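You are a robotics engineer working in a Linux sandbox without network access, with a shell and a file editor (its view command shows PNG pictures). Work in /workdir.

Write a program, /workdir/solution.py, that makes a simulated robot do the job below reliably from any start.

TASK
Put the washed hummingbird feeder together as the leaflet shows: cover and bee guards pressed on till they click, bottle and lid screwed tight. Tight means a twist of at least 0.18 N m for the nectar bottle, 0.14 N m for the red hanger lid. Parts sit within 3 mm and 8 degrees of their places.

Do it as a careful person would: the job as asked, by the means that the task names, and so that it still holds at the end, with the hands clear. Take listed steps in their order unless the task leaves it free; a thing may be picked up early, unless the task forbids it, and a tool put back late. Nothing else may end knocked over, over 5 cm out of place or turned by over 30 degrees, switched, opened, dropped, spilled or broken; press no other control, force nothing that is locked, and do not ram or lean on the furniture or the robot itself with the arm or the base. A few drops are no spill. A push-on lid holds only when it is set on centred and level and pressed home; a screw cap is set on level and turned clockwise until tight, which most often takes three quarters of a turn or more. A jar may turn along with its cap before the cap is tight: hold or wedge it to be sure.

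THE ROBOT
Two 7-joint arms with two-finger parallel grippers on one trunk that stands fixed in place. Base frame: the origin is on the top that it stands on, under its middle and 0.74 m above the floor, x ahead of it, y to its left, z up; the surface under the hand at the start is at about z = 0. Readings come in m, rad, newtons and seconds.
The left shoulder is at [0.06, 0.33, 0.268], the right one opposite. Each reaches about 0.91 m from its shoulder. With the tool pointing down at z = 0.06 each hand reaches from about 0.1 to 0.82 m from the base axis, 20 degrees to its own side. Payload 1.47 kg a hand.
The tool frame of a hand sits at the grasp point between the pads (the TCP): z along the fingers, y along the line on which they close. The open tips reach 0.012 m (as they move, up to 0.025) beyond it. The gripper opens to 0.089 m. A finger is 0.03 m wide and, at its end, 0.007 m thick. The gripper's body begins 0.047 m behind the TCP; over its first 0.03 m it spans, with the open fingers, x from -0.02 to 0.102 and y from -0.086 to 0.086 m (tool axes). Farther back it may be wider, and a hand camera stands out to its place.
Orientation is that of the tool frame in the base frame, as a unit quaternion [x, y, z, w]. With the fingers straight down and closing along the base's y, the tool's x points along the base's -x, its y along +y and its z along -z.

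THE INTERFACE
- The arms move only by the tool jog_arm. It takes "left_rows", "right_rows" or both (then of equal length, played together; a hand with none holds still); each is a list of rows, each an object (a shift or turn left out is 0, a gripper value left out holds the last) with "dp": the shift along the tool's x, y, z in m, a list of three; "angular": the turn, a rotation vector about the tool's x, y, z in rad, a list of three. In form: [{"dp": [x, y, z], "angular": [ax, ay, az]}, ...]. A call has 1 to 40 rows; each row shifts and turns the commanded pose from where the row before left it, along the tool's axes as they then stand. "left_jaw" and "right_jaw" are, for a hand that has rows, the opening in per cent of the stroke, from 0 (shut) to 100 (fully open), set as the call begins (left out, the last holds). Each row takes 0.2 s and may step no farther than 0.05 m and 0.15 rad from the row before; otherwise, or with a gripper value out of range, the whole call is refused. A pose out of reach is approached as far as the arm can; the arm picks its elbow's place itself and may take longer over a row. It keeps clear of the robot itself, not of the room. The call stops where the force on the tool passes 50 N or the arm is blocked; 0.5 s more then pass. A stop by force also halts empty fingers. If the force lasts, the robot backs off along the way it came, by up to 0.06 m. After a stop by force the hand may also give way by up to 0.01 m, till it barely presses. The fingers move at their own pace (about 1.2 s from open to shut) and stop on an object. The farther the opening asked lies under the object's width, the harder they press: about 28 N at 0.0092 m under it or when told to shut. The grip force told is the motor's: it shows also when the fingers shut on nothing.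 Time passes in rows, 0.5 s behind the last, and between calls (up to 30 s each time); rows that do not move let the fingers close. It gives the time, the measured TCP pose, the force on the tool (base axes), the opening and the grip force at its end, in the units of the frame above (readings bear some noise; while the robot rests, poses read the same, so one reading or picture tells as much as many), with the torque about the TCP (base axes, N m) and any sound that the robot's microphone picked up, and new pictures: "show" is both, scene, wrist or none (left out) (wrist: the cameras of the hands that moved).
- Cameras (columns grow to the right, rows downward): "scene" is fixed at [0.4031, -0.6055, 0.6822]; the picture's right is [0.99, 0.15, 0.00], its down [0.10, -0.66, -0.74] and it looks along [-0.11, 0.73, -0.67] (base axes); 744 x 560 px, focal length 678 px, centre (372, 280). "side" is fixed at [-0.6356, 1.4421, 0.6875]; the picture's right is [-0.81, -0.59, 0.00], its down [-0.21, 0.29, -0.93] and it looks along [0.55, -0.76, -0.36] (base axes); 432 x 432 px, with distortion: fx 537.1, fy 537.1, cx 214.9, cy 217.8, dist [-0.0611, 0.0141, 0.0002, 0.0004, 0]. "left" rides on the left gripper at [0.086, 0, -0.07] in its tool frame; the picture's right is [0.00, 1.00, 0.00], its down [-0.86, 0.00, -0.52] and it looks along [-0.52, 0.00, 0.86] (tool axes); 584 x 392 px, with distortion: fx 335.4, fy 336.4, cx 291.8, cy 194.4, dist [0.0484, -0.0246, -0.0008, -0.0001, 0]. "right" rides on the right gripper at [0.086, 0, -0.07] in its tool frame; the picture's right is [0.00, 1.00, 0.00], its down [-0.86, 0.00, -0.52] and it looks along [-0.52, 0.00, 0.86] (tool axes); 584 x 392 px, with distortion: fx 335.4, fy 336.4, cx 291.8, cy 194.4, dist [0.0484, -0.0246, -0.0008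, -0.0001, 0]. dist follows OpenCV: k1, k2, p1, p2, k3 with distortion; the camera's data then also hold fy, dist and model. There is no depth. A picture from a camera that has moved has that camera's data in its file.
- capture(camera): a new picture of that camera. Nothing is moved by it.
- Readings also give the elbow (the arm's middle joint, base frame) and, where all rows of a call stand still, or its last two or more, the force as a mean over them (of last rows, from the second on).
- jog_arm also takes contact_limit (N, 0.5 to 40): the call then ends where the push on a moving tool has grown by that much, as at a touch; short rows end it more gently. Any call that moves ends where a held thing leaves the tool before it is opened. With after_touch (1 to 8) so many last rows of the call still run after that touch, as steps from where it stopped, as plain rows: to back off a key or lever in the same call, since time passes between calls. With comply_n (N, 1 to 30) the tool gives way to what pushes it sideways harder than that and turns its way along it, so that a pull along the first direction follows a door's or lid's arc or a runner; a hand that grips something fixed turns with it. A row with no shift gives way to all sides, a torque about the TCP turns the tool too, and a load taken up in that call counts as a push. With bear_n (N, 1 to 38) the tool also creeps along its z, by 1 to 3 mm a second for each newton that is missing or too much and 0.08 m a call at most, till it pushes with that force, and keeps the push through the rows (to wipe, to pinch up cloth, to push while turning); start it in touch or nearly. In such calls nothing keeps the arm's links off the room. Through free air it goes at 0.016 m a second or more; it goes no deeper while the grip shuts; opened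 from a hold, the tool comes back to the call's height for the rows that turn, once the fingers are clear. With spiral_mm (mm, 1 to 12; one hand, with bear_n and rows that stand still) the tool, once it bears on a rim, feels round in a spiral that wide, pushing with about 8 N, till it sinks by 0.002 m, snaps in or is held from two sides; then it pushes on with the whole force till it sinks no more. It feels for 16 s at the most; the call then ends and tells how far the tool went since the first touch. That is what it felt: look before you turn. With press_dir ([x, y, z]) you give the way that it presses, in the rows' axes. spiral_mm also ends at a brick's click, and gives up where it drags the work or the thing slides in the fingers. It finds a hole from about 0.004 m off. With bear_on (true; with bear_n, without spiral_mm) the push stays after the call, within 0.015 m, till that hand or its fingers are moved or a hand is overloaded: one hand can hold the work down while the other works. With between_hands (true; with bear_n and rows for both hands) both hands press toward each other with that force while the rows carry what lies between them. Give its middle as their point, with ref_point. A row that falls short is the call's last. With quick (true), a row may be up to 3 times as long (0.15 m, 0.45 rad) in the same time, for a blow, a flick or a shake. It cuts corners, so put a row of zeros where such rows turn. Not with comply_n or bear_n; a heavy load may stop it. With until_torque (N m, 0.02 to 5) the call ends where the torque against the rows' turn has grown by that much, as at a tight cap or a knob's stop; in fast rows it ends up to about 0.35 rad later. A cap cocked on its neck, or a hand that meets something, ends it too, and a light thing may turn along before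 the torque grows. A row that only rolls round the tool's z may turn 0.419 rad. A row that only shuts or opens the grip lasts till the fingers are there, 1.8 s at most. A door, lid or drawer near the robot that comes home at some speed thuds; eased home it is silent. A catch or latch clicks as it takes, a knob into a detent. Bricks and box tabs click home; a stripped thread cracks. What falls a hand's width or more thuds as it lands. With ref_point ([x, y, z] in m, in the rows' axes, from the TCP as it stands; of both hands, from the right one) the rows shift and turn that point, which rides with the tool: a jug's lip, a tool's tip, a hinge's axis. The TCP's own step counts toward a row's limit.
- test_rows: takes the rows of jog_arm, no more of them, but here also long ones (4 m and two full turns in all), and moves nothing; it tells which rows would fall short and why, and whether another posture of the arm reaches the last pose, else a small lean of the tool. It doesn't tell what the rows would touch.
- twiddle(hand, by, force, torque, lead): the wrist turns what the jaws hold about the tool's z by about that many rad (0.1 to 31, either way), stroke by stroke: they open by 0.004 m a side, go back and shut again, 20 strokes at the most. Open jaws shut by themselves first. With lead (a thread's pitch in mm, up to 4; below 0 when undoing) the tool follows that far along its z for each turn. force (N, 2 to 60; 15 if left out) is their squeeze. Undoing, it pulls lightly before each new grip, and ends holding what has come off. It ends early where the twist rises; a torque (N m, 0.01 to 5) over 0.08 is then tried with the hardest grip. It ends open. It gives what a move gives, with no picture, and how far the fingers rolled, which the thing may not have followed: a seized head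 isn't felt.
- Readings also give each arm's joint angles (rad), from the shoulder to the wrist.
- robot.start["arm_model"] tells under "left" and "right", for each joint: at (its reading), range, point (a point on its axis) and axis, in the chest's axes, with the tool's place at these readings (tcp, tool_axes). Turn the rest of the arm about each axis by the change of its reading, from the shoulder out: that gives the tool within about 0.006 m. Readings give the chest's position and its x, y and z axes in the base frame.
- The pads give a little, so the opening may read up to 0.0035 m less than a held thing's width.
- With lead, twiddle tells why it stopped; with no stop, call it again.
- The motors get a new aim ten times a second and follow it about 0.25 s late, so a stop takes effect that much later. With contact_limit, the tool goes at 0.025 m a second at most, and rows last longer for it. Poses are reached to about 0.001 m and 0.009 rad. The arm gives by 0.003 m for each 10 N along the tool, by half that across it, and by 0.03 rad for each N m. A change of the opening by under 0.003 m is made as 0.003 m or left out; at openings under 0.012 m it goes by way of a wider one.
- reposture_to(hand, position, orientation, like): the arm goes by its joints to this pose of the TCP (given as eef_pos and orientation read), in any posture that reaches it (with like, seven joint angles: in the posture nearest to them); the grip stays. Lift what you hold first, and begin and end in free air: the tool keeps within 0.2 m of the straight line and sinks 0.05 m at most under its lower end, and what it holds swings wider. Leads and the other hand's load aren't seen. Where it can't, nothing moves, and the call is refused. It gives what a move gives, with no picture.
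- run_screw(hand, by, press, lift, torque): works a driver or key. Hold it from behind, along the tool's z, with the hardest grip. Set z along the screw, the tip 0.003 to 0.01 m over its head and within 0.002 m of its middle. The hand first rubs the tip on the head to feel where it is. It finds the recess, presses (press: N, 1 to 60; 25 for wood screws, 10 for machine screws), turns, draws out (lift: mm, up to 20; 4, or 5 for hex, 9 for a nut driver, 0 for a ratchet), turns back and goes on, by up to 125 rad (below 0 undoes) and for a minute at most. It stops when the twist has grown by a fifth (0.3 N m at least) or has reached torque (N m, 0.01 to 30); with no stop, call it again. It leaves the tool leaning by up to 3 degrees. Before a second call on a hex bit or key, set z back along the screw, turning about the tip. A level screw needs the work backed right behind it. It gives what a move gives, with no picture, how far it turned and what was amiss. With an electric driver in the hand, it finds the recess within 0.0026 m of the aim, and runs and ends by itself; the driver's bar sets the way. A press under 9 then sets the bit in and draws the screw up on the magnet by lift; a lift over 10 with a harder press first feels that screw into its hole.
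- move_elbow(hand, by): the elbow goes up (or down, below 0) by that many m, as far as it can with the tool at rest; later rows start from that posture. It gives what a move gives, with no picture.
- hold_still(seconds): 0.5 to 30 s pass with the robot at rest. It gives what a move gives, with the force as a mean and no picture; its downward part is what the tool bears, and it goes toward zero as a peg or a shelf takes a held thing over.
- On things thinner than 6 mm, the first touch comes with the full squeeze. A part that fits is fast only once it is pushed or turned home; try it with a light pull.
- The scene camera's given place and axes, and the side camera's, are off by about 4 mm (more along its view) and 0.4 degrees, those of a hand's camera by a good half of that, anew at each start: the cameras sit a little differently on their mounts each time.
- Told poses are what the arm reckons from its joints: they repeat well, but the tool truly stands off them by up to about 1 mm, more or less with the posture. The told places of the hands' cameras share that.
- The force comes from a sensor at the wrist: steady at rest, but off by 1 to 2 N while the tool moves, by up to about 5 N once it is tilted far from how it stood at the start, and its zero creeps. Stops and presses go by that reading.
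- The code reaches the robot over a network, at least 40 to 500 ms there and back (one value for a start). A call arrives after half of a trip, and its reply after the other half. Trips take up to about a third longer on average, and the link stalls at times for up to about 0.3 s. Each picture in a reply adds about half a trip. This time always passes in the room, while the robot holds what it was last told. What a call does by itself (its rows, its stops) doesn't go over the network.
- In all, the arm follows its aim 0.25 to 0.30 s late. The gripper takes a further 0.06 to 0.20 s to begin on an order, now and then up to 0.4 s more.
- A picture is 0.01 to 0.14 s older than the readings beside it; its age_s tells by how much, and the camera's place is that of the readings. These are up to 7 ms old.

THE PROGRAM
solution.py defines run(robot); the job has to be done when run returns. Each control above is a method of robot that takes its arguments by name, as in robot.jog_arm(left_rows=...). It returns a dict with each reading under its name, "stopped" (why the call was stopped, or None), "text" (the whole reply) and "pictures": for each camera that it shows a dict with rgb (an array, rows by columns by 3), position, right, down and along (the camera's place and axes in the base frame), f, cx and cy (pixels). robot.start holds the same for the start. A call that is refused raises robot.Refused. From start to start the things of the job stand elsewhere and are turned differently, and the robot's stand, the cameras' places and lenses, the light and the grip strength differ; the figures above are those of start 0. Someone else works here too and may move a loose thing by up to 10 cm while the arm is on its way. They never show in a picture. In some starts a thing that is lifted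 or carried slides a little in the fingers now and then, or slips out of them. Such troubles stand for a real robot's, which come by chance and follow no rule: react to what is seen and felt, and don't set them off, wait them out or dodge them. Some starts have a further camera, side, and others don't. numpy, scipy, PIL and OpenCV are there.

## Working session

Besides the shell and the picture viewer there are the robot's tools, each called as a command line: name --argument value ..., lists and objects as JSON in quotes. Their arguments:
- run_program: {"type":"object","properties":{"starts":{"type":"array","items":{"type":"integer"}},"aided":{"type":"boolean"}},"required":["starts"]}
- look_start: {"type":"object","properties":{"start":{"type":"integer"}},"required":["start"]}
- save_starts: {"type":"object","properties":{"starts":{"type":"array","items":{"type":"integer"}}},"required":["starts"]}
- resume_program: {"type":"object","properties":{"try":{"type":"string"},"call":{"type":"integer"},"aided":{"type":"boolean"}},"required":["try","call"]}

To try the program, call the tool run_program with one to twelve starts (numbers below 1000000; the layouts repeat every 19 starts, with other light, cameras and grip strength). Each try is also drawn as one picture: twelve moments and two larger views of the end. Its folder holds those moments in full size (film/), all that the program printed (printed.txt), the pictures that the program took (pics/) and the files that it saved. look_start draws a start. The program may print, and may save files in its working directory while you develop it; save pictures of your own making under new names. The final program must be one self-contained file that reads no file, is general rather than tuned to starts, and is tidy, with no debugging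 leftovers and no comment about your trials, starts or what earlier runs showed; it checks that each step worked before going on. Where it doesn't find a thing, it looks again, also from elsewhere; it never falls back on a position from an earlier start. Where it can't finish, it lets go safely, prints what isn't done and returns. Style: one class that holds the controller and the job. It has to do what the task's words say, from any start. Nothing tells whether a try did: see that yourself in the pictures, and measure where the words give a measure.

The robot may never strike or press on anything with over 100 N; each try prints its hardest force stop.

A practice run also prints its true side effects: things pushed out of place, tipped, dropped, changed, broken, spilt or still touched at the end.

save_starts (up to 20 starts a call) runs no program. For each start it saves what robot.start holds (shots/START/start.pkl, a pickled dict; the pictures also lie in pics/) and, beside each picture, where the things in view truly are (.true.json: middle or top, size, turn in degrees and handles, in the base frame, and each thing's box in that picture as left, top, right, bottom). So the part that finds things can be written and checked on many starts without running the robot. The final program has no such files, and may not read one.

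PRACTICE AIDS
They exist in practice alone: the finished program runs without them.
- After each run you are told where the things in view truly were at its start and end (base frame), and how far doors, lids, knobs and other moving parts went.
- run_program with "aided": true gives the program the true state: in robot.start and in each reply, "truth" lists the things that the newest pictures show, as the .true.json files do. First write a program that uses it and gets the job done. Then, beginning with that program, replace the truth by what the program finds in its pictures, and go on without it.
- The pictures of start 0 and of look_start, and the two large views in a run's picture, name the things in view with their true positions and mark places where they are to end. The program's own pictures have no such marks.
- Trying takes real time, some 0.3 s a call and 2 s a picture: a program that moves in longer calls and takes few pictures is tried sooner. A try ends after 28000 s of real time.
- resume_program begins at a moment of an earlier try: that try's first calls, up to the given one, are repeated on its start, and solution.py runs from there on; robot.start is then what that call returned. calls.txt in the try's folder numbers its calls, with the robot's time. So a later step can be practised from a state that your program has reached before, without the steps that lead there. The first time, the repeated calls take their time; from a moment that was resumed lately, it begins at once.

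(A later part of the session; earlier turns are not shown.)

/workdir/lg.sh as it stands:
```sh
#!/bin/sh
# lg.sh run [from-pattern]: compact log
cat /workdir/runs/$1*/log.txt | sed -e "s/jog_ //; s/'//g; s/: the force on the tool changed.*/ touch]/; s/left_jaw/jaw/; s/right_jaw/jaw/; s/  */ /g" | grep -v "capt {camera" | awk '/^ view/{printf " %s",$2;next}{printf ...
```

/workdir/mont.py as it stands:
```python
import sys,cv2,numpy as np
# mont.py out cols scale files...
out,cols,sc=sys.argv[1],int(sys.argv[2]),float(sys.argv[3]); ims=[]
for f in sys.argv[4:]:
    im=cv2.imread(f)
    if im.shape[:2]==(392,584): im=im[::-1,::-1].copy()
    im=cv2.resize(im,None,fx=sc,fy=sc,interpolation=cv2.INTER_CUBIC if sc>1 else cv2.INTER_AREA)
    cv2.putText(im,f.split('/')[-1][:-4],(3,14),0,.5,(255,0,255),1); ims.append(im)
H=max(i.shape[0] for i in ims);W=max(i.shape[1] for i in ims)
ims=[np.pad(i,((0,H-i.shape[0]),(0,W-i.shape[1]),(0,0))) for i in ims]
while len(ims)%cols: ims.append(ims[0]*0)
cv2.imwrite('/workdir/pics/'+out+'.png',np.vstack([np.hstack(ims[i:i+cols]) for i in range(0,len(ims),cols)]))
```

View /workdir/pics/m1.png

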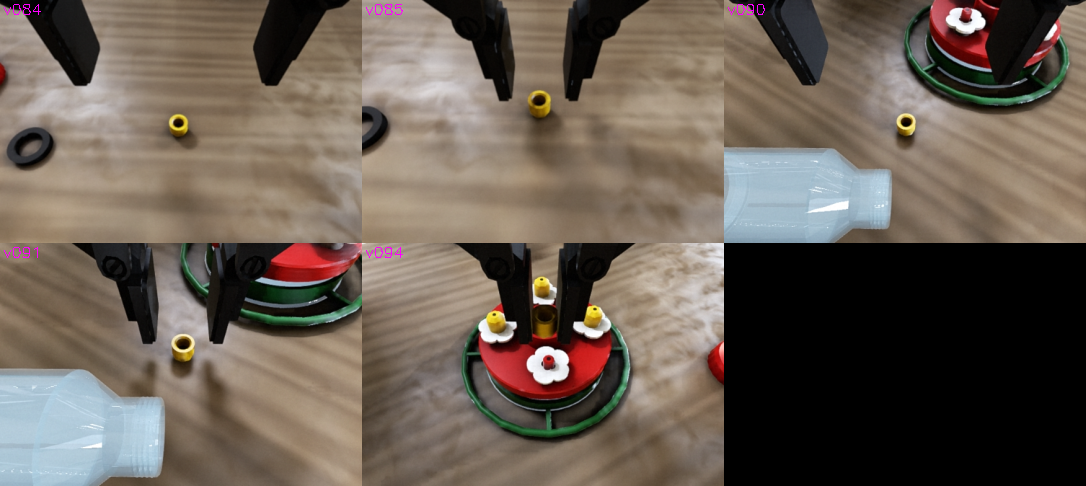

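```bash
cd /workdir && W=220 ./lg.sh 022_start18 | sed -n '/^22[6-9] /,$p' | sed 's/ T\[[^]]*\]//; s/press_dir: \[[^]]*\]//; s/stopped in/ST/' | cut -c1-150 | sed -n '1,14p'; W=220 ./lg.sh 022_start18 | tail -9 | cut -c1-190; grep "survey.*guard" runs/022_start18/log.txt | cut -c1-90; python3 mont.py m1 2 0.8 runs/022_start18/v078.png runs/022_start18/v079.png
```

```text
226 t494 repo r [ 281.4 -366.9 361.3] yaw-8 z[14.7 -1.7] F[0.1, 0.5, 0.6] gap88.8/0.1 q[-0.18 -1.1 -0. 2.51 0.01 1.48 -0.03] 
227 t496 repo r [ 177.8 -580.7 340.3] yaw-63 z[ 3.5 -6.5] F[0.4, 0.4, 0.4] gap88.8/0.0 q[-1.1 -0.8 -0.02 2.41 -0.01 1.41 -0.01] 
228 t498 repo r [-104.9 -615.4 299.8] yaw-119 z[0.2 0.1] F[0.2, 0.4, 0.5] gap88.8/0.0 q[-2.03 -0.51 -0.06 2.31 -0.03 1.34 0. ] 
229 t502 repo l [270.3 -50.2 150.8] yaw-9 z[-11.8 -26.8] F[0.0, 0.3, -0.4] gap88.8/0.1 q[ 0.92 -0.12 -0.01 2.51 0.83 0.65 0.07] 
230 t505 repo l [ 87. -237.9 88.9] yaw-120 z[-20.5 -35. ] F[-0.1, -0.2, -0.3] gap88.8/0.0 q[ 1.41 0.35 0.05 2.16 1.67 0.42 -2.17] 
231 t507 l [ 87.5 -237.8 89.2] yaw-120 z[-20.5 -35. ] F[0.1, 0.0, -0.4] gap88.8/0.1  v078
 measure guard [ 84.3 -245.3 0. ] r[0. 0. 0.] true-own [-0.3 0.3 0. ] yaw -125.0 tilt 0
232 t510 {jaw: 33.75} l [ 97.4 -238.7 94.4] yaw-118 z[-19. -36.2] F[7.5, 4.1, 6.7] gap31.7/3.9 
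233 t512 l [ 78.5 -237.7 51.7] yaw-121 z[-21.3 -34.1] F[-0.2, 2.9, 1.0] gap30.7/0.0  v079
234 t513 l [ 80.8 -238.6 50.5] yaw-121 z[-21. -34.2] F[-1.4, 2.1, 0.0] gap30.7/0.1 ["left hand out of reach, approached as far as the arm can: row 1 (
235 t514 l [ 89.1 -239.9 45.6] yaw-120 z[-20.3 -35.1] F[-0.7, 2.3, 0.6] gap30.7/0.1 
236 t515 l [ 88.5 -239.2 43.8] yaw-120 z[-20. -35.4] F[0.3, 2.7, 1.5] gap30.7/0.0 
237 t517 {contact_limit: 6} l [ 87.2 -239.9 29.1] yaw-120 z[-20.4 -35.2] F[-0.3, 0.1, -0.2] gap30.5/0.1 
238 t519 {jaw: 0.0} l [ 87.2 -239.9 29.1] yaw-120 z[-20.2 -34.8] F[-0.4, 0.2, -0.1] gap14.9/28.0 
281 t616 {jaw: 100.0} l [289.6 186.3 126.7] yaw-159 z[-0.1 0.5] F[-0.3, 0.0, -0.4] T[0.0, -0.03, 0.0] gap88.8/0.0 
282 t617 l [289.6 186.3 126.7] yaw-159 z[-0.1 0.5] F[-0.3, 0.1, -0.4] T[-0.02, -0.04, 0.0] gap88.8/0.0  v088
 feeder cover [329.7 200.4 22. ] r[ 0. 0. 24.6] true-own [0.3 0.6 0. ] yaw -21.0 tilt 0
## Setback in placing guard 4 of 4: the guard is out of reach
## Setback in placing guard 4 of 4: the guard is out of reach
## Setback in placing guard 4 of 4: the guard is out of reach
## Not sure: a guard was pressed on, but no click was heard
## Not done: placing guard 4 of 4, placing seal 1 of 1, placing bottle 1 of 1, screwing the bottle tight, placing lid 1 of 1, screwing the lid tight
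cpu 65.50052494799999
   survey trust0.95 blur7 guard [465.  -80.5   0. ] r[0. 0. 0.] true-own [-0.  -1.5  0. ] 
   survey trust0.94 blur4 guard [454.7 205.6   0. ] r[0. 0. 0.] true-own [0.3 0.4 0. ] yaw
   survey trust0.75 blur7 guard [ 206.8 -115.3    0. ] r[0. 0. 0.] true-own [-122.8 -129.7
   survey trust0.79 blur6 guard [  84.1 -244.3    0. ] r[0. 0. 0.] true-own [-0.1 -0.7  0.
```

View /workdir/pics/m1.png

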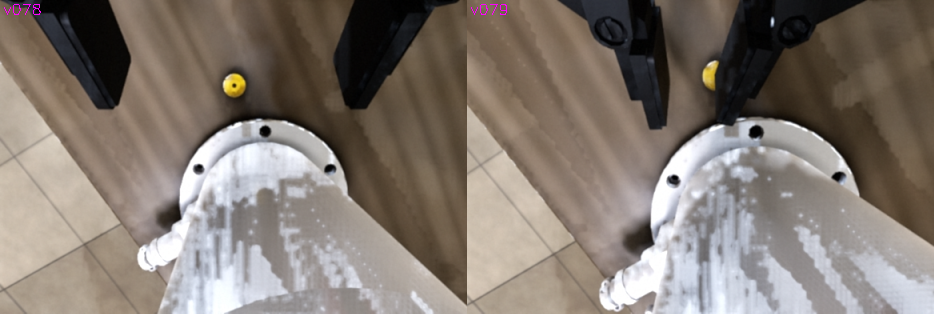

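```bash
cd /workdir && ls && wc -l src/* && cat build.sh && cat src/00_head*
```

```text
base.py
build.sh
cal3.pkl
cal8.pkl
calib1.py
cam.py
crop.py
dev.py
devlib.py
e1.py
e2.py
e3.py
e4.py
ed.py
ev.sh
feeder.py
fing.py
geo.py
holds.py
kin.py
kin.sh
lay.py
lg.sh
meas.py
meas2.py
mont.py
off.py
p1.py
p2.py
pics
runs
shots
solution.py
src
src_021
start0
t1.py
t2.py
t3.py
t4.py
t5.py
t6.py
t7.py
t8.py
t_det.py
t_kin.py
t_leaf.py
t_plan.py
t_sig.py
truth.py
x1.py
x2.py
x3.py
x4.py
x5.py
x6.py
x7.py
xb.py
xr.py
  233 src/00_head.py
   99 src/10_arm.py
   86 src/15_room.py
  187 src/20_move.py
  213 src/30_see.py
  258 src/40_find.py
  223 src/50_hold.py
  277 src/60_steps.py
    2 src/90_run.py
 1578 total
#!/bin/sh
# build.sh            -> final solution.py ; build.sh tail.py -> dev version
cd /workdir; cat src/[0-8]*.py > feeder.py; cat feeder.py dev.py > devlib.py
if [ -n "$1" ]; then cat devlib.py "$@" > solution.py; else cat feeder.py src/9*.py > solution.py; fi
python3 -c "import ast;ast.parse(open('/workdir/solution.py').read())"
"""Puts the hummingbird feeder together as its leaflet shows.

Lengths are in metres, angles in radians. A pose is a pair (position, rotation
matrix). The origin of a part is the middle of its underside; that of the
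bottle is the middle of its neck's mouth, with z along its axis.
"""
from collections import Counter
from functools import lru_cache, partial
from itertools import count, islice, permutations, product
from types import SimpleNamespace

import cv2
import numpy as np
from scipy.ndimage import map_coordinates, maximum_filter
from scipy.spatial import Delaunay
from scipy.spatial.distance import cdist
from scipy.spatial.transform import Rotation

HANDS = ("left", "right")
UP = np.array([0.0, 0.0, 1.0])
STROKE = 0.0889
DEGREE = np.pi / 180


def other_hand(hand):
    return HANDS[hand == "left"]


def turn(vector):
    """The rotation matrix of a rotation vector."""
    return Rotation.from_rotvec(np.array(vector, float)).as_matrix()


def turn_between(first, second):
    """The rotation vector, in base axes, that takes one rotation to another."""
    return Rotation.from_matrix(second @ first.T).as_rotvec()


def heading(yaw, tilt=0.0):
    """A tool with its camera toward yaw, pointing down or tilted toward yaw."""
    return turn(yaw * UP) @ np.diag([1.0, -1.0, -1.0]) @ turn([0, tilt, 0])


def level(angle):
    """The level unit vector at this azimuth."""
    return np.array([np.cos(angle), np.sin(angle), 0.0])


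def azimuth(vector):
    return np.arctan2(vector[1], vector[0])


def wrapped(angle, period=2 * np.pi):
    return (angle + period / 2) % period - period / 2


def apart(first, second):
    """The distance of two points as seen from above."""
    return float(np.hypot(first[0] - second[0], first[1] - second[1]))


def placed(pose, points):
    return np.asarray(points) @ pose[1].T + pose[0]


def chained(first, second):
    return placed(first, second[0]), first[1] @ second[1]


def inverse(pose):
    return -pose[1].T @ pose[0], pose[1].T


def raised(pose, by):
    return pose[0] + by * UP, pose[1]


def rings(*profile, about=(0, 0), points=48):
    """Points on level circles, each given as (radius, height) in millimetres."""
    angles = np.linspace(0, 2 * np.pi, points, endpoint=False)
    return 1e-3 * np.vstack([
        np.c_[about[0] + radius * np.cos(angles), about[1] + radius * np.sin(angles),
              np.full(points, height)]
        for radius, height in profile])


def grid(xs, ys, zs):
    return np.array(list(product(xs, ys, zs)), float)


def on_sheet(spots):
    """Spots of the leaflet's sheet, in millimetres, as points of the leaflet."""
    return 1e-3 * np.array(spots) @ np.array([(1, 0, 0), SHEET]) - [0, LEAFLET[1], 0]


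def lying(middle, yaw):
    """The pose of the bottle on its side, with its neck toward yaw."""
    return np.r_[middle[:2], 0.028] + 0.065 * level(yaw), turn(np.cross(level(yaw), UP) * np.pi / 2)


def middle(pose, kind):
    return placed(pose, [0, 0, 0.065 if kind == "bottle" else 0.005])


@lru_cache(maxsize=None)
def bulk_points(kind):
    """Points on the edges of the cylinders that enclose a part."""
    return np.vstack([rings((1e3 * radius, 1e3 * low), (1e3 * radius, 1e3 * high), points=24)
                      for radius, low, high in BULK[kind]])


def tip_depth(gap):
    """How far the finger tips reach beyond the TCP; the fingers swing on links."""
    return np.sqrt(0.055 ** 2 - (gap / 2 - 0.009) ** 2) - 0.0297


# The hand camera's nominal place in the tool frame.
MOUNT = (np.array([0.086, 0.0, -0.0704]), turn([0, -0.5434, 0]) @ turn(np.pi / 2 * UP))

# The edges of an open finger as its camera sees them, from the middle of the
# pad's lower edge: first end, second end, number of samples.
FINGER_EDGES = (
    ((0.015, 0.0025, -0.00115), (0.015, 0.0065, -0.00115), 6),
    ((0.015, 0.00797, -0.002), (0.015, 0.00797, -0.015), 10),
    ((0.012, 0.00095, 0.0), (-0.009, 0.00095, 0.0), 12),
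    ((-0.015, 0.0006, -0.006), (-0.015, 0.0006, -0.028), 10))

# What each kind of part looks like: convex solids and openings that make up its
# outline, and the mix of red, green and blue in which it outshines its ground.
RED, GREEN, YELLOW = (1, -1, 0), (-1, 1, 0), (0.3, 0.7, -1)
WHITE, BLACK, CLEAR, BLUISH = (0, 0.3, 0.7), (-1, 0, 0), (-0.7, 0, 1.1), (-1, 0, 1.1)
LOOKS = {
    "basin": dict(colour=CLEAR, contrast=4, solids=[rings((62, 0), (62, 3.5)), rings((56, 3.5), (56, 30))],
                  rims=[(rings((56, 30)), 1), (rings((53, 30)), -1)]),
    "rim": dict(colour=CLEAR, contrast=4, rims=[(rings((56, 30)), 1), (rings((53, 30)), -1)]),
    "perch": dict(colour=GREEN, solids=[rings((60.5, 0), (60.5, 13.7))],
                  holes=[rings((57, 0)), rings((57, 13.7))],
                  rims=[(rings((85.2, 2.5)), 1), (rings((79.6, 2.5)), -1)]),
    "cover": dict(colour=RED, solids=[rings((60.3, 0), (60.3, 11.7), (59, 13))]),
    "flower": dict(colour=WHITE, solids=[
        rings((9.3, 8.7), (9.3, 11), about=7.9 * level(k * 72 * DEGREE), points=24) for k in range(5)]),
    "guard": dict(colour=YELLOW, solids=[rings((7.6, 0), (7.5, 9.5), (6.6, 11.5), (4, 14.3), points=24)]),
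    "seal": dict(colour=BLACK, contrast=4.5, solids=[rings((15.5, 0), (15.5, 6))],
                 holes=[rings((10, 0)), rings((10, 6))]),
    "bottle": dict(colour=BLUISH, contrast=3, solids=[
        rings((15.5, 0), (15.5, 19)), rings((15.5, 19), (28, 35), (28, 102)), rings((25, 102), (25, 112))]),
    "lid": dict(colour=RED, solids=[rings((29.1, 0), (29.1, 12), (28, 15), (8, 20))]),
}

# The perch's band and rail, cut into convex pieces.
PERCH_PIECES = [rings(*product(radii, heights), points=24).reshape(4, 24, 3)[:, [k - 1, k]].reshape(-1, 3)
                for radii, heights in (((57, 61), (0, 14)), ((79.5, 86), (-1, 5))) for k in range(24)]

# How each kind stands out on a map of the table: the radii between which it shows its
# colour and between which the table does, its height there, and the least excess.
# Larger kinds come first.
BLOBS = dict(
    cover=((0.022, 0.055), (0.068, 0.082), 0.013, 0.6), lid=((0, 0.025), (0.038, 0.052), 0.015, 0.7),
    perch=((0.056, 0.062), (0.03, 0.05), 0.008, 0.22), basin=((0, 0.055), (0.068, 0.085), 0.015, 0.14),
    bottle=((0, 0.026), (0.06, 0.075), 0.028, 0.25), flower=((0.005, 0.014), (0.022, 0.032), 0.01, 0.45),
    guard=((0, 0.006), (0.014, 0.022), 0.008, 0.35), seal=((0.01, 0.015), (0.02, 0.027), 0.004, 0.6))

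# How many there are of each kind, and the cylinders that enclose one: radius,
# lower end, upper end.
COUNT = dict(basin=1, perch=1, cover=1, flower=4, guard=4, seal=1, bottle=1, lid=1)
BULK = dict(basin=[(0.062, 0, 0.004), (0.056, 0, 0.030)], perch=[(0.086, 0, 0.005), (0.061, 0, 0.014)],
            cover=[(0.0605, 0, 0.013), (0.045, 0, 0.031)], flower=[(0.017, 0, 0.011)],
            guard=[(0.0076, 0, 0.0145)], seal=[(0.0155, 0, 0.006)],
            bottle=[(0.028, 0.022, 0.112), (0.0155, 0, 0.022)], lid=[(0.0295, 0, 0.02), (0.012, 0, 0.037)])

# How each kind is gripped: the height of the finger tips over its underside, the
# opening on the way to it, the opening asked for, the opening that then results,
# and how far over the grip the hand stays on its way there and back.
GRIPS = {kind: SimpleNamespace(tips=tips, open=wide, shut=shut, width=width, over=over)
         for kind, (tips, wide, shut, width, over) in dict(
             basin=(0.015, 0.022, 0, 0.0053, 0.09), perch=(0.007, 0.02, 0, 0.0053, 0.1),
             cover=(0.015, 0.052, 0, 0.04, 0.07), flower=(0.002, 0.046, 0.026, 0.0304, 0.06),
             guard=(0.0015, 0.03, 0, 0.015, 0.06), seal=(0.0015, 0.045, 0, 0.0155, 0.06),
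             bottle=(0, 0.08, 0, 0.056, 0.08), lid=(0.002, 0.08, 0, 0.0586, 0.07)).items()}

# How each kind is fitted. Its heights on the feeder: from where the feeder is looked
# at, where it may first touch, where the hand stops with it (give or take the play),
# and where it is when home. Then the opening that lets it go.
SEATS = {kind: SimpleNamespace(over=over, entry=entry, stop=stop, play=play, home=home, open=wide)
         for kind, (over, entry, stop, play, home, wide) in dict(
             perch=(0.065, 0.03, 0.0205, 0.0045, 0.0035, 0.014), cover=(0.09, 0.03, 0.023, 0.003, 0.022, 0.052),
             flower=(0.088, 0.053, 0.034, 0.003, 0.034, 0.039), guard=(0.088, 0.053, 0.0466, 0.002, 0.0454, 0.024),
             seal=(0.086, 0.0505, 0.048, 0.003, 0.035, 0.036), bottle=(0.072, 0.0505, 0.0464, 0.002, 0.04, 0.08),
             lid=(0.187, 0.152, 0.1474, 0.002, 0.141, 0.08)).items()}

# The pushes, in rising order, under which a part is to click home.
PRESSES = dict(cover=(30, 38), guard=(18, 24, 30))

# How a part is screwed: the TCP's height as it is gripped, the push that holds the
# feeder to the table at the end, and the twists that are then reached.
SCREWS = dict(bottle=SimpleNamespace(height=0.14, push=30, twists=(0.3, 0.35)),
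              lid=SimpleNamespace(height=0.1708, push=16, twists=(0.2, 0.26)))

# Balls (x, y, z, radius) that enclose a finger, from the middle of its pad's lower
# edge, the rest of the hand, from the TCP, and the pole between the arms.
FINGER = np.vstack([
    np.c_[grid((-0.0115, -0.004, 0.004, 0.0115), (0.0035,), (-0.003, -0.009, -0.015)), [0.0045] * 12],
    np.c_[grid((-0.008, 0.008), (0.007,), (-0.026, -0.038)), [0.01] * 4],
    [(0, 0.016, -0.055, 0.018), (0, 0.02, -0.072, 0.022)]])
HAND = np.vstack([
    np.c_[grid((0,), (-0.02, 0.02), (-0.073,)), [0.028] * 2],
    np.c_[grid((0,), (-0.022, 0.022), (-0.1, -0.13)), [0.042] * 4],
    [(0, 0, -0.165, 0.05), (0, 0, -0.205, 0.052), (-0.053, 0, -0.11, 0.032),
     (0.088, 0, -0.076, 0.026), (0.064, 0, -0.098, 0.018)]])
POLE = np.vstack([
    [(0, 0, 0.02, 0.055), (0, 0, 0.07, 0.055), (0.04, 0, 0.09, 0.035), (-0.06, 0, 0.1, 0.045)],
    np.linspace((0, 0, 0.12, 0.03), (-0.16, 0, 0.8, 0.03), 18)])

# The middles of the tops of the cover's four ports.
PORTS = rings((41, 31), points=4)

# The leaflet: half its width and depth, its height, and the way its sheet rises
# from its foot; then red and blank spots on the sheet (across, up; millimetres).
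LEAFLET = np.array([0.21, 0.0965, 0.265])
SHEET = np.array([0, np.cos(62 * DEGREE), np.sin(62 * DEGREE)])
RED_SPOTS = ((50, 233), (150, 218), (-150, 130), (-75, 115), (-25, 113), (50, 120), (150, 120),
             (150, 157), (-101, 84), (-101, 35), (101, 48))
BLANK_SPOTS = ((-175, 30), (-175, 75), (-35, 30), (-35, 75), (30, 30), (175, 30), (175, 75),
               (10, 150), (100, 150), (175, 285))

# The part of the table that the hands can reach, as a map.
MAP_CORNER, MAP_SIZE = np.array([-0.15, -1.0]), np.array([1.2, 2.0])


class Setback(Exception):
    """A step did not work; it may be tried again."""
```

```bash
cd /workdir && cat src/10_arm* src/15_room* src/20_move*
```

```text
class FeederJob:
    """The controller of both arms and the assembly that they do."""

    TRIES = 8

    def __init__(self, robot):
        self.robot = robot
        self.readings = dict(robot.start)
        self.chains = {hand: self.read_chain(hand) for hand in HANDS}
        self.stand = np.vstack([POLE] + [self.column_balls(hand) for hand in HANDS])
        self.mounts = {hand: MOUNT for hand in HANDS}
        self.held = {hand: None for hand in HANDS}
        self.calibrations = {hand: [] for hand in HANDS}
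        self.aims = {}
        self.parts = []
        self.tabletop = [pose[0] for hand in HANDS for pose in (self.tool(hand), [self.shoulder(hand)])]
        self.numbers = count()
        self.missed = {}
        self.leaflet = self.wall = None
        self.sounds = ""
        self.doubts = []

    # ---------------------------------------------------------------- readings

    def call(self, control, **arguments):
        """Run one control of the robot, and keep what it reads and hears."""
        reply = getattr(self.robot, control)(**arguments)
        self.readings.update(reply)
        self.sounds += " ".join(line for line in reply["text"].lower().splitlines()
                                if line.startswith(("sound", "heard")))
        for hand, part in self.held.items():
            if part and self.gap(hand) < GRIPS[part.kind].width - min(0.0035, 0.6 * GRIPS[part.kind].width):
                self.forget(part)
                raise Setback(f"the {part.kind} slipped out of the {hand} hand")
        return reply

    def tool(self, hand):
        return (np.array(self.readings[hand + "_eef_pos"], float),
                Rotation.from_quat(self.readings[hand + "_orientation"]).as_matrix())

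    def joints(self, hand):
        return np.array(self.readings[hand + "_joint angles"], float)

    def gap(self, hand):
        return float(np.clip(self.readings[hand + "_finger_gap"], 0, STROKE))

    def force(self, hand):
        return np.array(self.readings[hand + "_contact_force"], float)

    # -------------------------------------------------------------- kinematics

    def read_chain(self, hand):
        model = self.readings["arm_model"][hand]
        chest = np.array(self.readings["chest position"]), np.array(self.readings["chest axes"]).T
        axes = np.array(model["axis"]) @ chest[1].T
        axes /= np.linalg.norm(axes, axis=1, keepdims=True)
        rotation = Rotation.from_matrix(chest[1] @ np.array(model["tool_axes"]).T).as_matrix()
        return SimpleNamespace(
            angles=np.array(model["at"]), limits=np.array(model["range"]), axes=axes,
            points=placed(chest, model["point"]), crosses=[np.cross(np.eye(3), axis) for axis in axes],
            tool=(placed(chest, model["tcp"]), rotation))

    def shoulder(self, hand):
        return self.chains[hand].points[0]

    def forward(self, hand, joints):
        """The tool's pose, and a point and the axis of each joint, at these angles."""
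        chain = self.chains[hand]
        shift, rotation, points, axes = np.zeros(3), np.eye(3), [], []
        for point, axis, cross, angle in zip(chain.points, chain.axes, chain.crosses, joints - chain.angles):
            points.append(rotation @ point + shift)
            axes.append(rotation @ axis)
            rotation = rotation @ (np.eye(3) + np.sin(angle) * cross + (1 - np.cos(angle)) * cross @ cross)
            shift = points[-1] - rotation @ point
        return chained((shift, rotation), chain.tool), np.array(points), np.array(axes)

    def solve(self, hand, pose, swivel=0.0, near=None):
        """Joint angles for a pose, elbow up and well inside their ranges, or None."""
        chain = self.chains[hand]
        if near is None:
            out = azimuth(pose[0] - 0.2 * pose[1][:, 2] - self.shoulder(hand))
            joints = np.array([out * np.sign(chain.axes[0, 2]) - 0.8 * swivel, 0, swivel, 1.8, 0, 1.2, 0])
            (_, rotation), _, axes = self.forward(hand, joints)
            joints[6] = azimuth(rotation.T @ pose[1][:, 0]) * np.sign(axes[6] @ rotation[:, 2])
        else:
            joints = np.array(near)
        free = [0, 1, 3, 4, 5, 6]
        for _ in range(40):
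            (position, rotation), points, axes = self.forward(hand, joints)
            error = np.r_[pose[0] - position, 0.3 * turn_between(rotation, pose[1])]
            if np.linalg.norm(error) < 3e-4:
                joints[6] = wrapped(joints[6])
                room = np.minimum(joints - chain.limits[:, 0], chain.limits[:, 1] - joints)
                return joints if room.min() > 0.12 and joints[3] > 0.5 else None
            slopes = np.r_[np.cross(axes, position - points).T, 0.3 * axes.T][:, free]
            step = np.linalg.solve(slopes.T @ slopes + 1e-4 * np.eye(6), slopes.T @ error)
            joints[free] += step / max(1, np.abs(step).max() / 0.4)
        return None

    # --------------------------------------------------------------- clearance

    @staticmethod
    def hand_balls(tool, gap):
        finger = FINGER + [0, gap / 2, tip_depth(gap), 0]
        balls = np.r_[finger, finger * [1, -1, 1, 1], HAND]
        return np.c_[placed(tool, balls[:, :3]), balls[:, 3]]

    @staticmethod
    def part_balls(kind, pose):
        points = bulk_points(kind)
        return np.c_[placed(pose, points), np.zeros(len(points))]

    def column_balls(self, hand):
        return np.linspace([*self.shoulder(hand)[:2], 0.005, 0.064], [*self.shoulder(hand), 0.054], 10)

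    def arm_balls(self, hand, joints):
        """The tool's pose at these angles, and balls round the links that move."""
        tool, points, axes = self.forward(hand, joints)
        shoulder, upper, elbow, wrist = points[1:5]
        bulges = 0.062 * np.sign(axes[0, 2]) * axes
        fore = wrist + axes[4] * (axes[4] @ (elbow - wrist))
        middle, lower = (shoulder + upper) / 2, (fore + wrist) / 2
        centres = [shoulder + bulges[1], (shoulder + middle) / 2 + bulges[1], middle, upper,
                   elbow - bulges[3], fore - bulges[3] / 2, (fore + lower) / 2, lower,
                   (lower + wrist) / 2 - bulges[5], wrist - bulges[5], wrist, points[6] - 0.1 * tool[1][:, 2]]
        return tool, np.c_[centres, np.full(len(centres), 0.062)]

    def robot_balls(self, hand, joints=None):
        """Balls round an arm, its hand and what that holds."""
        tool, arm = self.arm_balls(hand, self.joints(hand) if joints is None else joints)
        part = self.held[hand]
        load = [self.part_balls(part.kind, chained(tool, part.in_hand))] if part else []
        return np.vstack([arm, self.hand_balls(tool, self.gap(hand)), *load])

    @staticmethod
    def between(first, second):
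        """The least distance between two sets of balls."""
        return float((cdist(first[:, :3], second[:, :3]) - first[:, 3:] - second[:, 3]).min())

    def from_leaflet(self, points):
        """How far points are from the leaflet and from the wall that it stands against."""
        if self.leaflet is None:
            return np.full(len(points), np.inf)
        local = placed(inverse(self.leaflet), points)
        front = (local + [0, LEAFLET[1], 0]) @ np.cross([1, 0, 0], SHEET)
        side = np.abs(local[:, 0]) - LEAFLET[0]
        profile = np.maximum(front, local[:, 2] - LEAFLET[2])
        sheet = np.hypot(np.maximum(side, 0), np.maximum(profile, 0)) + np.minimum(np.maximum(side, profile), 0)
        return np.minimum(sheet - 0.008, self.wall[1] - points @ self.wall[0])

    def note_leaflet(self, pose):
        """Enter the leaflet, and the wall: that is behind it, and behind the arms as they stand."""
        toward = level(azimuth(pose[1][:, 1]) - wrapped(azimuth(pose[1][:, 1]), np.pi / 2))
        rear = placed(pose, grid((-1, 1), (1,), (0,)) * LEAFLET) @ toward
        arms = np.vstack([self.robot_balls(hand) for hand in HANDS])
        self.leaflet, self.wall = pose, (toward, max(*rear, *(arms[:, :3] @ toward + arms[:, 3])))

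    def from_parts(self, points, skip=()):
        """How far points are from the parts that no hand holds."""
        distances = np.full(len(points), np.inf)
        for part in self.parts:
            if part not in skip and part not in self.held.values():
                local = (points - part.pose[0]) @ part.pose[1]
                reach = np.hypot(local[:, 0], local[:, 1])
                for radius, low, high in BULK[part.kind]:
                    beside, beyond = reach - radius, np.maximum(low - local[:, 2], local[:, 2] - high)
                    outside = np.hypot(np.maximum(beside, 0), np.maximum(beyond, 0))
                    distances = np.minimum(distances, outside + np.minimum(np.maximum(beside, beyond), 0))
        return distances

    def room(self, balls, skip=()):
        """How much room balls have from the parts, the leaflet, the wall, the robot's stand
        and, but for the small ones of the finger tips, the table."""
        table = np.where(balls[:, 3] > 0.015, balls[:, 2], np.inf)
        things = np.min([self.from_parts(balls[:, :3], skip), self.from_leaflet(balls[:, :3]), table], axis=0)
        return min((things - balls[:, 3]).min(), self.between(balls, self.stand))

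    def arm_room(self, arm):
        """How much room the links have; those at the shoulder sit on the stand."""
        return min(self.room(arm[3:]), (self.from_leaflet(arm[:3, :3]) - arm[:3, 3]).min())

    def passage(self, hand, joints):
        """How much room an arm has in this posture, from the table and from itself too."""
        balls = self.robot_balls(hand, joints)
        return min(self.arm_room(balls), (balls[:, 2] - balls[:, 3]).min(), self.between(balls[:3], balls[12:]))
    # ------------------------------------------------------------------ motion

    def aim(self, hand):
        """The pose from which a tool's next rows count: the one last asked for, while that is known."""
        return self.aims.get(hand) or self.tool(hand)

    def is_near(self, hand, pose, distance, angle):
        position, rotation = self.tool(hand)
        return np.linalg.norm(pose[0] - position) < distance and np.linalg.norm(turn_between(pose[1], rotation)) < angle

    def jog(self, hand, pose=None, gap=None, step=0.03, swing=0.12, still=0, **options):
        """Move a tool straight to a pose, step by step; tell why it stopped, or None."""
        position, rotation = start = self.aim(hand)
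        rows = []
        if pose is not None:
            shift, twist = pose[0] - position, rotation.T @ turn_between(rotation, pose[1])
            number = int(max(np.linalg.norm(shift) / step, np.linalg.norm(twist) / swing)) + 1
            rows = [dict(dp=((rotation @ turn(twist * k / number)).T @ shift / number).tolist(),
                         angular=(twist / number).tolist()) for k in range(number)]
        rows += [dict(dp=[0, 0, 0])] * max(still, not rows)
        if gap is not None:
            options[hand + "_jaw"] = float(np.clip(100 * gap / STROKE, 0, 100))
        known = self.aims.pop(hand, None)
        for first in range(0, len(rows), 40):
            reply = self.call("jog_arm", **{hand + "_rows": rows[first:first + 40]}, **options)
            if reply["stopped"]:
                return reply["stopped"]
        if known and "bear_n" not in options and np.linalg.norm((pose or start)[0] - self.tool(hand)[0]) < 0.005:
            self.aims[hand] = pose or start
        return None

    def look(self, hand, pose=None, **options):
        """Move to a pose, if one is given, come to rest and take a picture."""
        self.jog(hand, pose, still=3, show="wrist", **options)
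        return self.view(self.readings["pictures"][hand], hand)

    def swing(self, hand, joints):
        """Go by the joints to these angles."""
        position, rotation = self.forward(hand, joints)[0]
        self.aims.pop(hand, None)
        try:
            reply = self.call("reposture_to", hand=hand, position=position.tolist(), like=joints.tolist(),
                              orientation=Rotation.from_matrix(rotation).as_quat().tolist())
        except self.robot.Refused:
            if np.abs(joints - self.joints(hand)).max() < 0.2:
                raise
            self.swing(hand, (self.joints(hand) + joints) / 2)
            return self.swing(hand, joints)
        if reply["stopped"]:
            raise Setback(f"the {hand} arm was stopped on its way")
        self.aims[hand] = position, rotation

    def align(self, hand, pose):
        """Close in on a pose from above till the tool stands right over it."""
        for above in (0.004, 0.002, 0):
            self.jog(hand, raised(pose, above), step=0.015, still=2)
            if apart(self.tool(hand)[0], pose[0]) < 0.0007:
                break
            self.aims.pop(hand, None)

    def lift(self, hand, by, **options):
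        return self.jog(hand, raised(self.aim(hand), by), **options)

    def lower(self, hand, by, touch):
        """Go straight down, gently, till the tool touches with this force."""
        return self.lift(hand, -by, step=0.002, contact_limit=touch)

    # ------------------------------------------------------------------ travel

    def postures(self, hand, poses):
        """Joint angles, one set for each pose, in which the arm is clear of the room; or None."""
        if any(np.linalg.norm(placed(pose, [0, 0, -0.247]) - self.shoulder(hand)) > 0.71 for pose in poses):
            return None
        now = self.joints(hand)
        stay = [(0, now)] * bool(np.linalg.norm(poses[0][0] - self.tool(hand)[0]) < 0.12 and abs(now[2]) < 1.6)
        for swivel, near in stay + [(swivel, None) for swivel in (0, 0.5, -0.5, 1.0, -1.0, 1.5, -1.5)]:
            found = []
            for pose in poses:
                joints = self.solve(hand, pose, swivel, found[-1] if found else near)
                if joints is None or abs(joints[5]) < 0.3 or (found and np.abs(joints - found[-1]).max() > 1.2):
                    break
                tool, arm = self.arm_balls(hand, joints)
                if min(self.arm_room(arm), self.between(arm[:3], self.hand_balls(tool, STROKE))) < 0.012:
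                    break
                found.append(joints)
            else:
                return found
        return None

    def sweep(self, hand, first, second):
        """Postures close together along the way by the joints from one posture to another."""
        length = np.abs(second - first) @ [0.7, 0.7, 0.5, 0.6, 0.25, 0.3, 0.12]
        return np.linspace(first, second, int(length / 0.025) + 2)

    def detours(self, hand, joints):
        """Postures above this one or drawn back from it."""
        position, rotation = self.forward(hand, joints)[0]
        out = azimuth(position - self.shoulder(hand))
        found = [self.solve(hand, (position + by * UP, rotation), near=joints) for by in (0.05, 0.12, 0.25)]
        for reach, height in ((0.45, 0.2), (0.3, 0.2), (0.45, 0.38), (0.36, 0.5)):
            back = self.solve(hand, (self.shoulder(hand) * [1, 1, 0] + reach * level(out) + height * UP, heading(out)))
            found.append(None if back is None else np.r_[back[:6], joints[6]])
        return [joints for joints in found if joints is not None]

    def route(self, hand, goal, avoid=None):
        """Postures through which an arm reaches a goal without touching anything, or None."""
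        def room(joints):
            spare = self.passage(hand, joints)
            return spare if avoid is None else min(spare, self.between(self.robot_balls(hand, joints), avoid))

        @lru_cache(maxsize=None)
        def passable(first, second):
            way = self.sweep(hand, stops[first], stops[second])
            ends = [room(way[0]) if first == 0 else np.inf, room(way[-1]) if second == 1 else np.inf]
            steps = np.arange(len(way))
            needed = np.minimum(np.minimum(ends[0] - 0.002 + 0.002 * steps, ends[1] - 0.002 + 0.002 * steps[::-1]), 0.02)
            return all(room(way[index]) >= needed[index] for index in np.argsort(np.abs(steps - len(way) / 2) % 4))

        stops = [self.joints(hand), goal]
        if passable(0, 1):
            return [goal]
        stops += self.detours(hand, stops[0]) + self.detours(hand, goal)
        ways = [(0, *between, 1) for length in (1, 2) for between in permutations(range(2, len(stops)), length)]
        ways.sort(key=lambda way: np.linalg.norm(np.diff([stops[index] for index in way], axis=0), axis=1).sum() + 0.2 * len(way))
        for way in ways:
            if all(passable(*leg) for leg in zip(way, way[1:])):
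                return [stops[index] for index in way[1:]]
        return None

    def follow(self, hand, route):
        """Go through postures in hops short enough for the arm to keep to the checked way."""
        for goal in route:
            start = self.joints(hand)
            hops = int(np.abs(goal - start)[:6].max() / 1.0) + 1
            for joints in np.linspace(start, goal, hops + 1)[1:]:
                self.swing(hand, joints)

    def parking(self, hand, balls):
        """The route, empty if none is needed, that takes an arm well clear of these balls; or None."""
        def clear(joints):
            own = self.robot_balls(hand, joints)
            return min(self.between(own[3:], balls), 1.7 * self.between(own[:3], balls))

        now, outward, options = self.joints(hand), np.sign(self.shoulder(hand)[1]), []
        if clear(now) > 0.05:
            return []
        for angle, (reach, height) in product(range(-30, 121, 30), ((0.33, 0.3), (0.33, 0.5), (0.55, 0.45))):
            out = outward * angle * DEGREE
            spot = self.shoulder(hand) * [1, 1, 0] + reach * level(out) + height * UP
            for joints in self.postures(hand, [(spot, heading(out))]) or ():
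                joints = np.r_[joints[:6], now[6] / 2]
                if self.passage(hand, joints) > 0.025 and clear(joints) > 0.02:
                    options.append((100 * max(0.09 - clear(joints), 0) + abs(angle - 55) / 50 + height, joints))
        other = self.robot_balls(other_hand(hand))
        routes = (self.route(hand, joints, other) for _, joints in sorted(options, key=lambda option: option[0])[:5])
        return next(filter(None, routes), None)

    def plans(self, options, gap, skip=(), margin=0.001):
        """Those of these (cost, hand, tool poses) that are free and in reach, the cheapest first."""
        ranked = []
        for cost, hand, poses in options:
            room = min(self.room(self.hand_balls(pose, gap), skip) for pose in poses)
            twist = np.linalg.norm(turn_between(self.tool(hand)[1], poses[0][1]))
            if room > margin:
                ranked.append((cost + 0.1 * twist + 60 * max(0.012 - room, 0), hand, poses))
        for _, hand, poses in sorted(ranked, key=lambda option: option[0]):
            postures = self.postures(hand, poses)
            if postures:
                yield SimpleNamespace(hand=hand, poses=poses, postures=postures)

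    def choose(self, plans):
        """The first of these plans for which both arms find their ways, or None."""
        for plan in islice(plans, 20):
            hand, now = plan.hand, self.joints(plan.hand)
            plan.route = [] if np.abs(plan.postures[0] - now).max() < 0.15 else self.route(hand, plan.postures[0])
            if plan.route is not None:
                stops = [now, *plan.route, *plan.postures]
                way = [joints for leg in zip(stops, stops[1:]) for joints in self.sweep(hand, *leg)[::-2]]
                plan.parking = self.parking(other_hand(hand), np.vstack([self.robot_balls(hand, joints) for joints in way]))
                if plan.parking is not None:
                    return plan
        return None

    def travel(self, plan):
        """Bring an arm to the first posture of a plan, once the other one is out of its way."""
        self.follow(other_hand(plan.hand), plan.parking)
        self.follow(plan.hand, plan.route)
```

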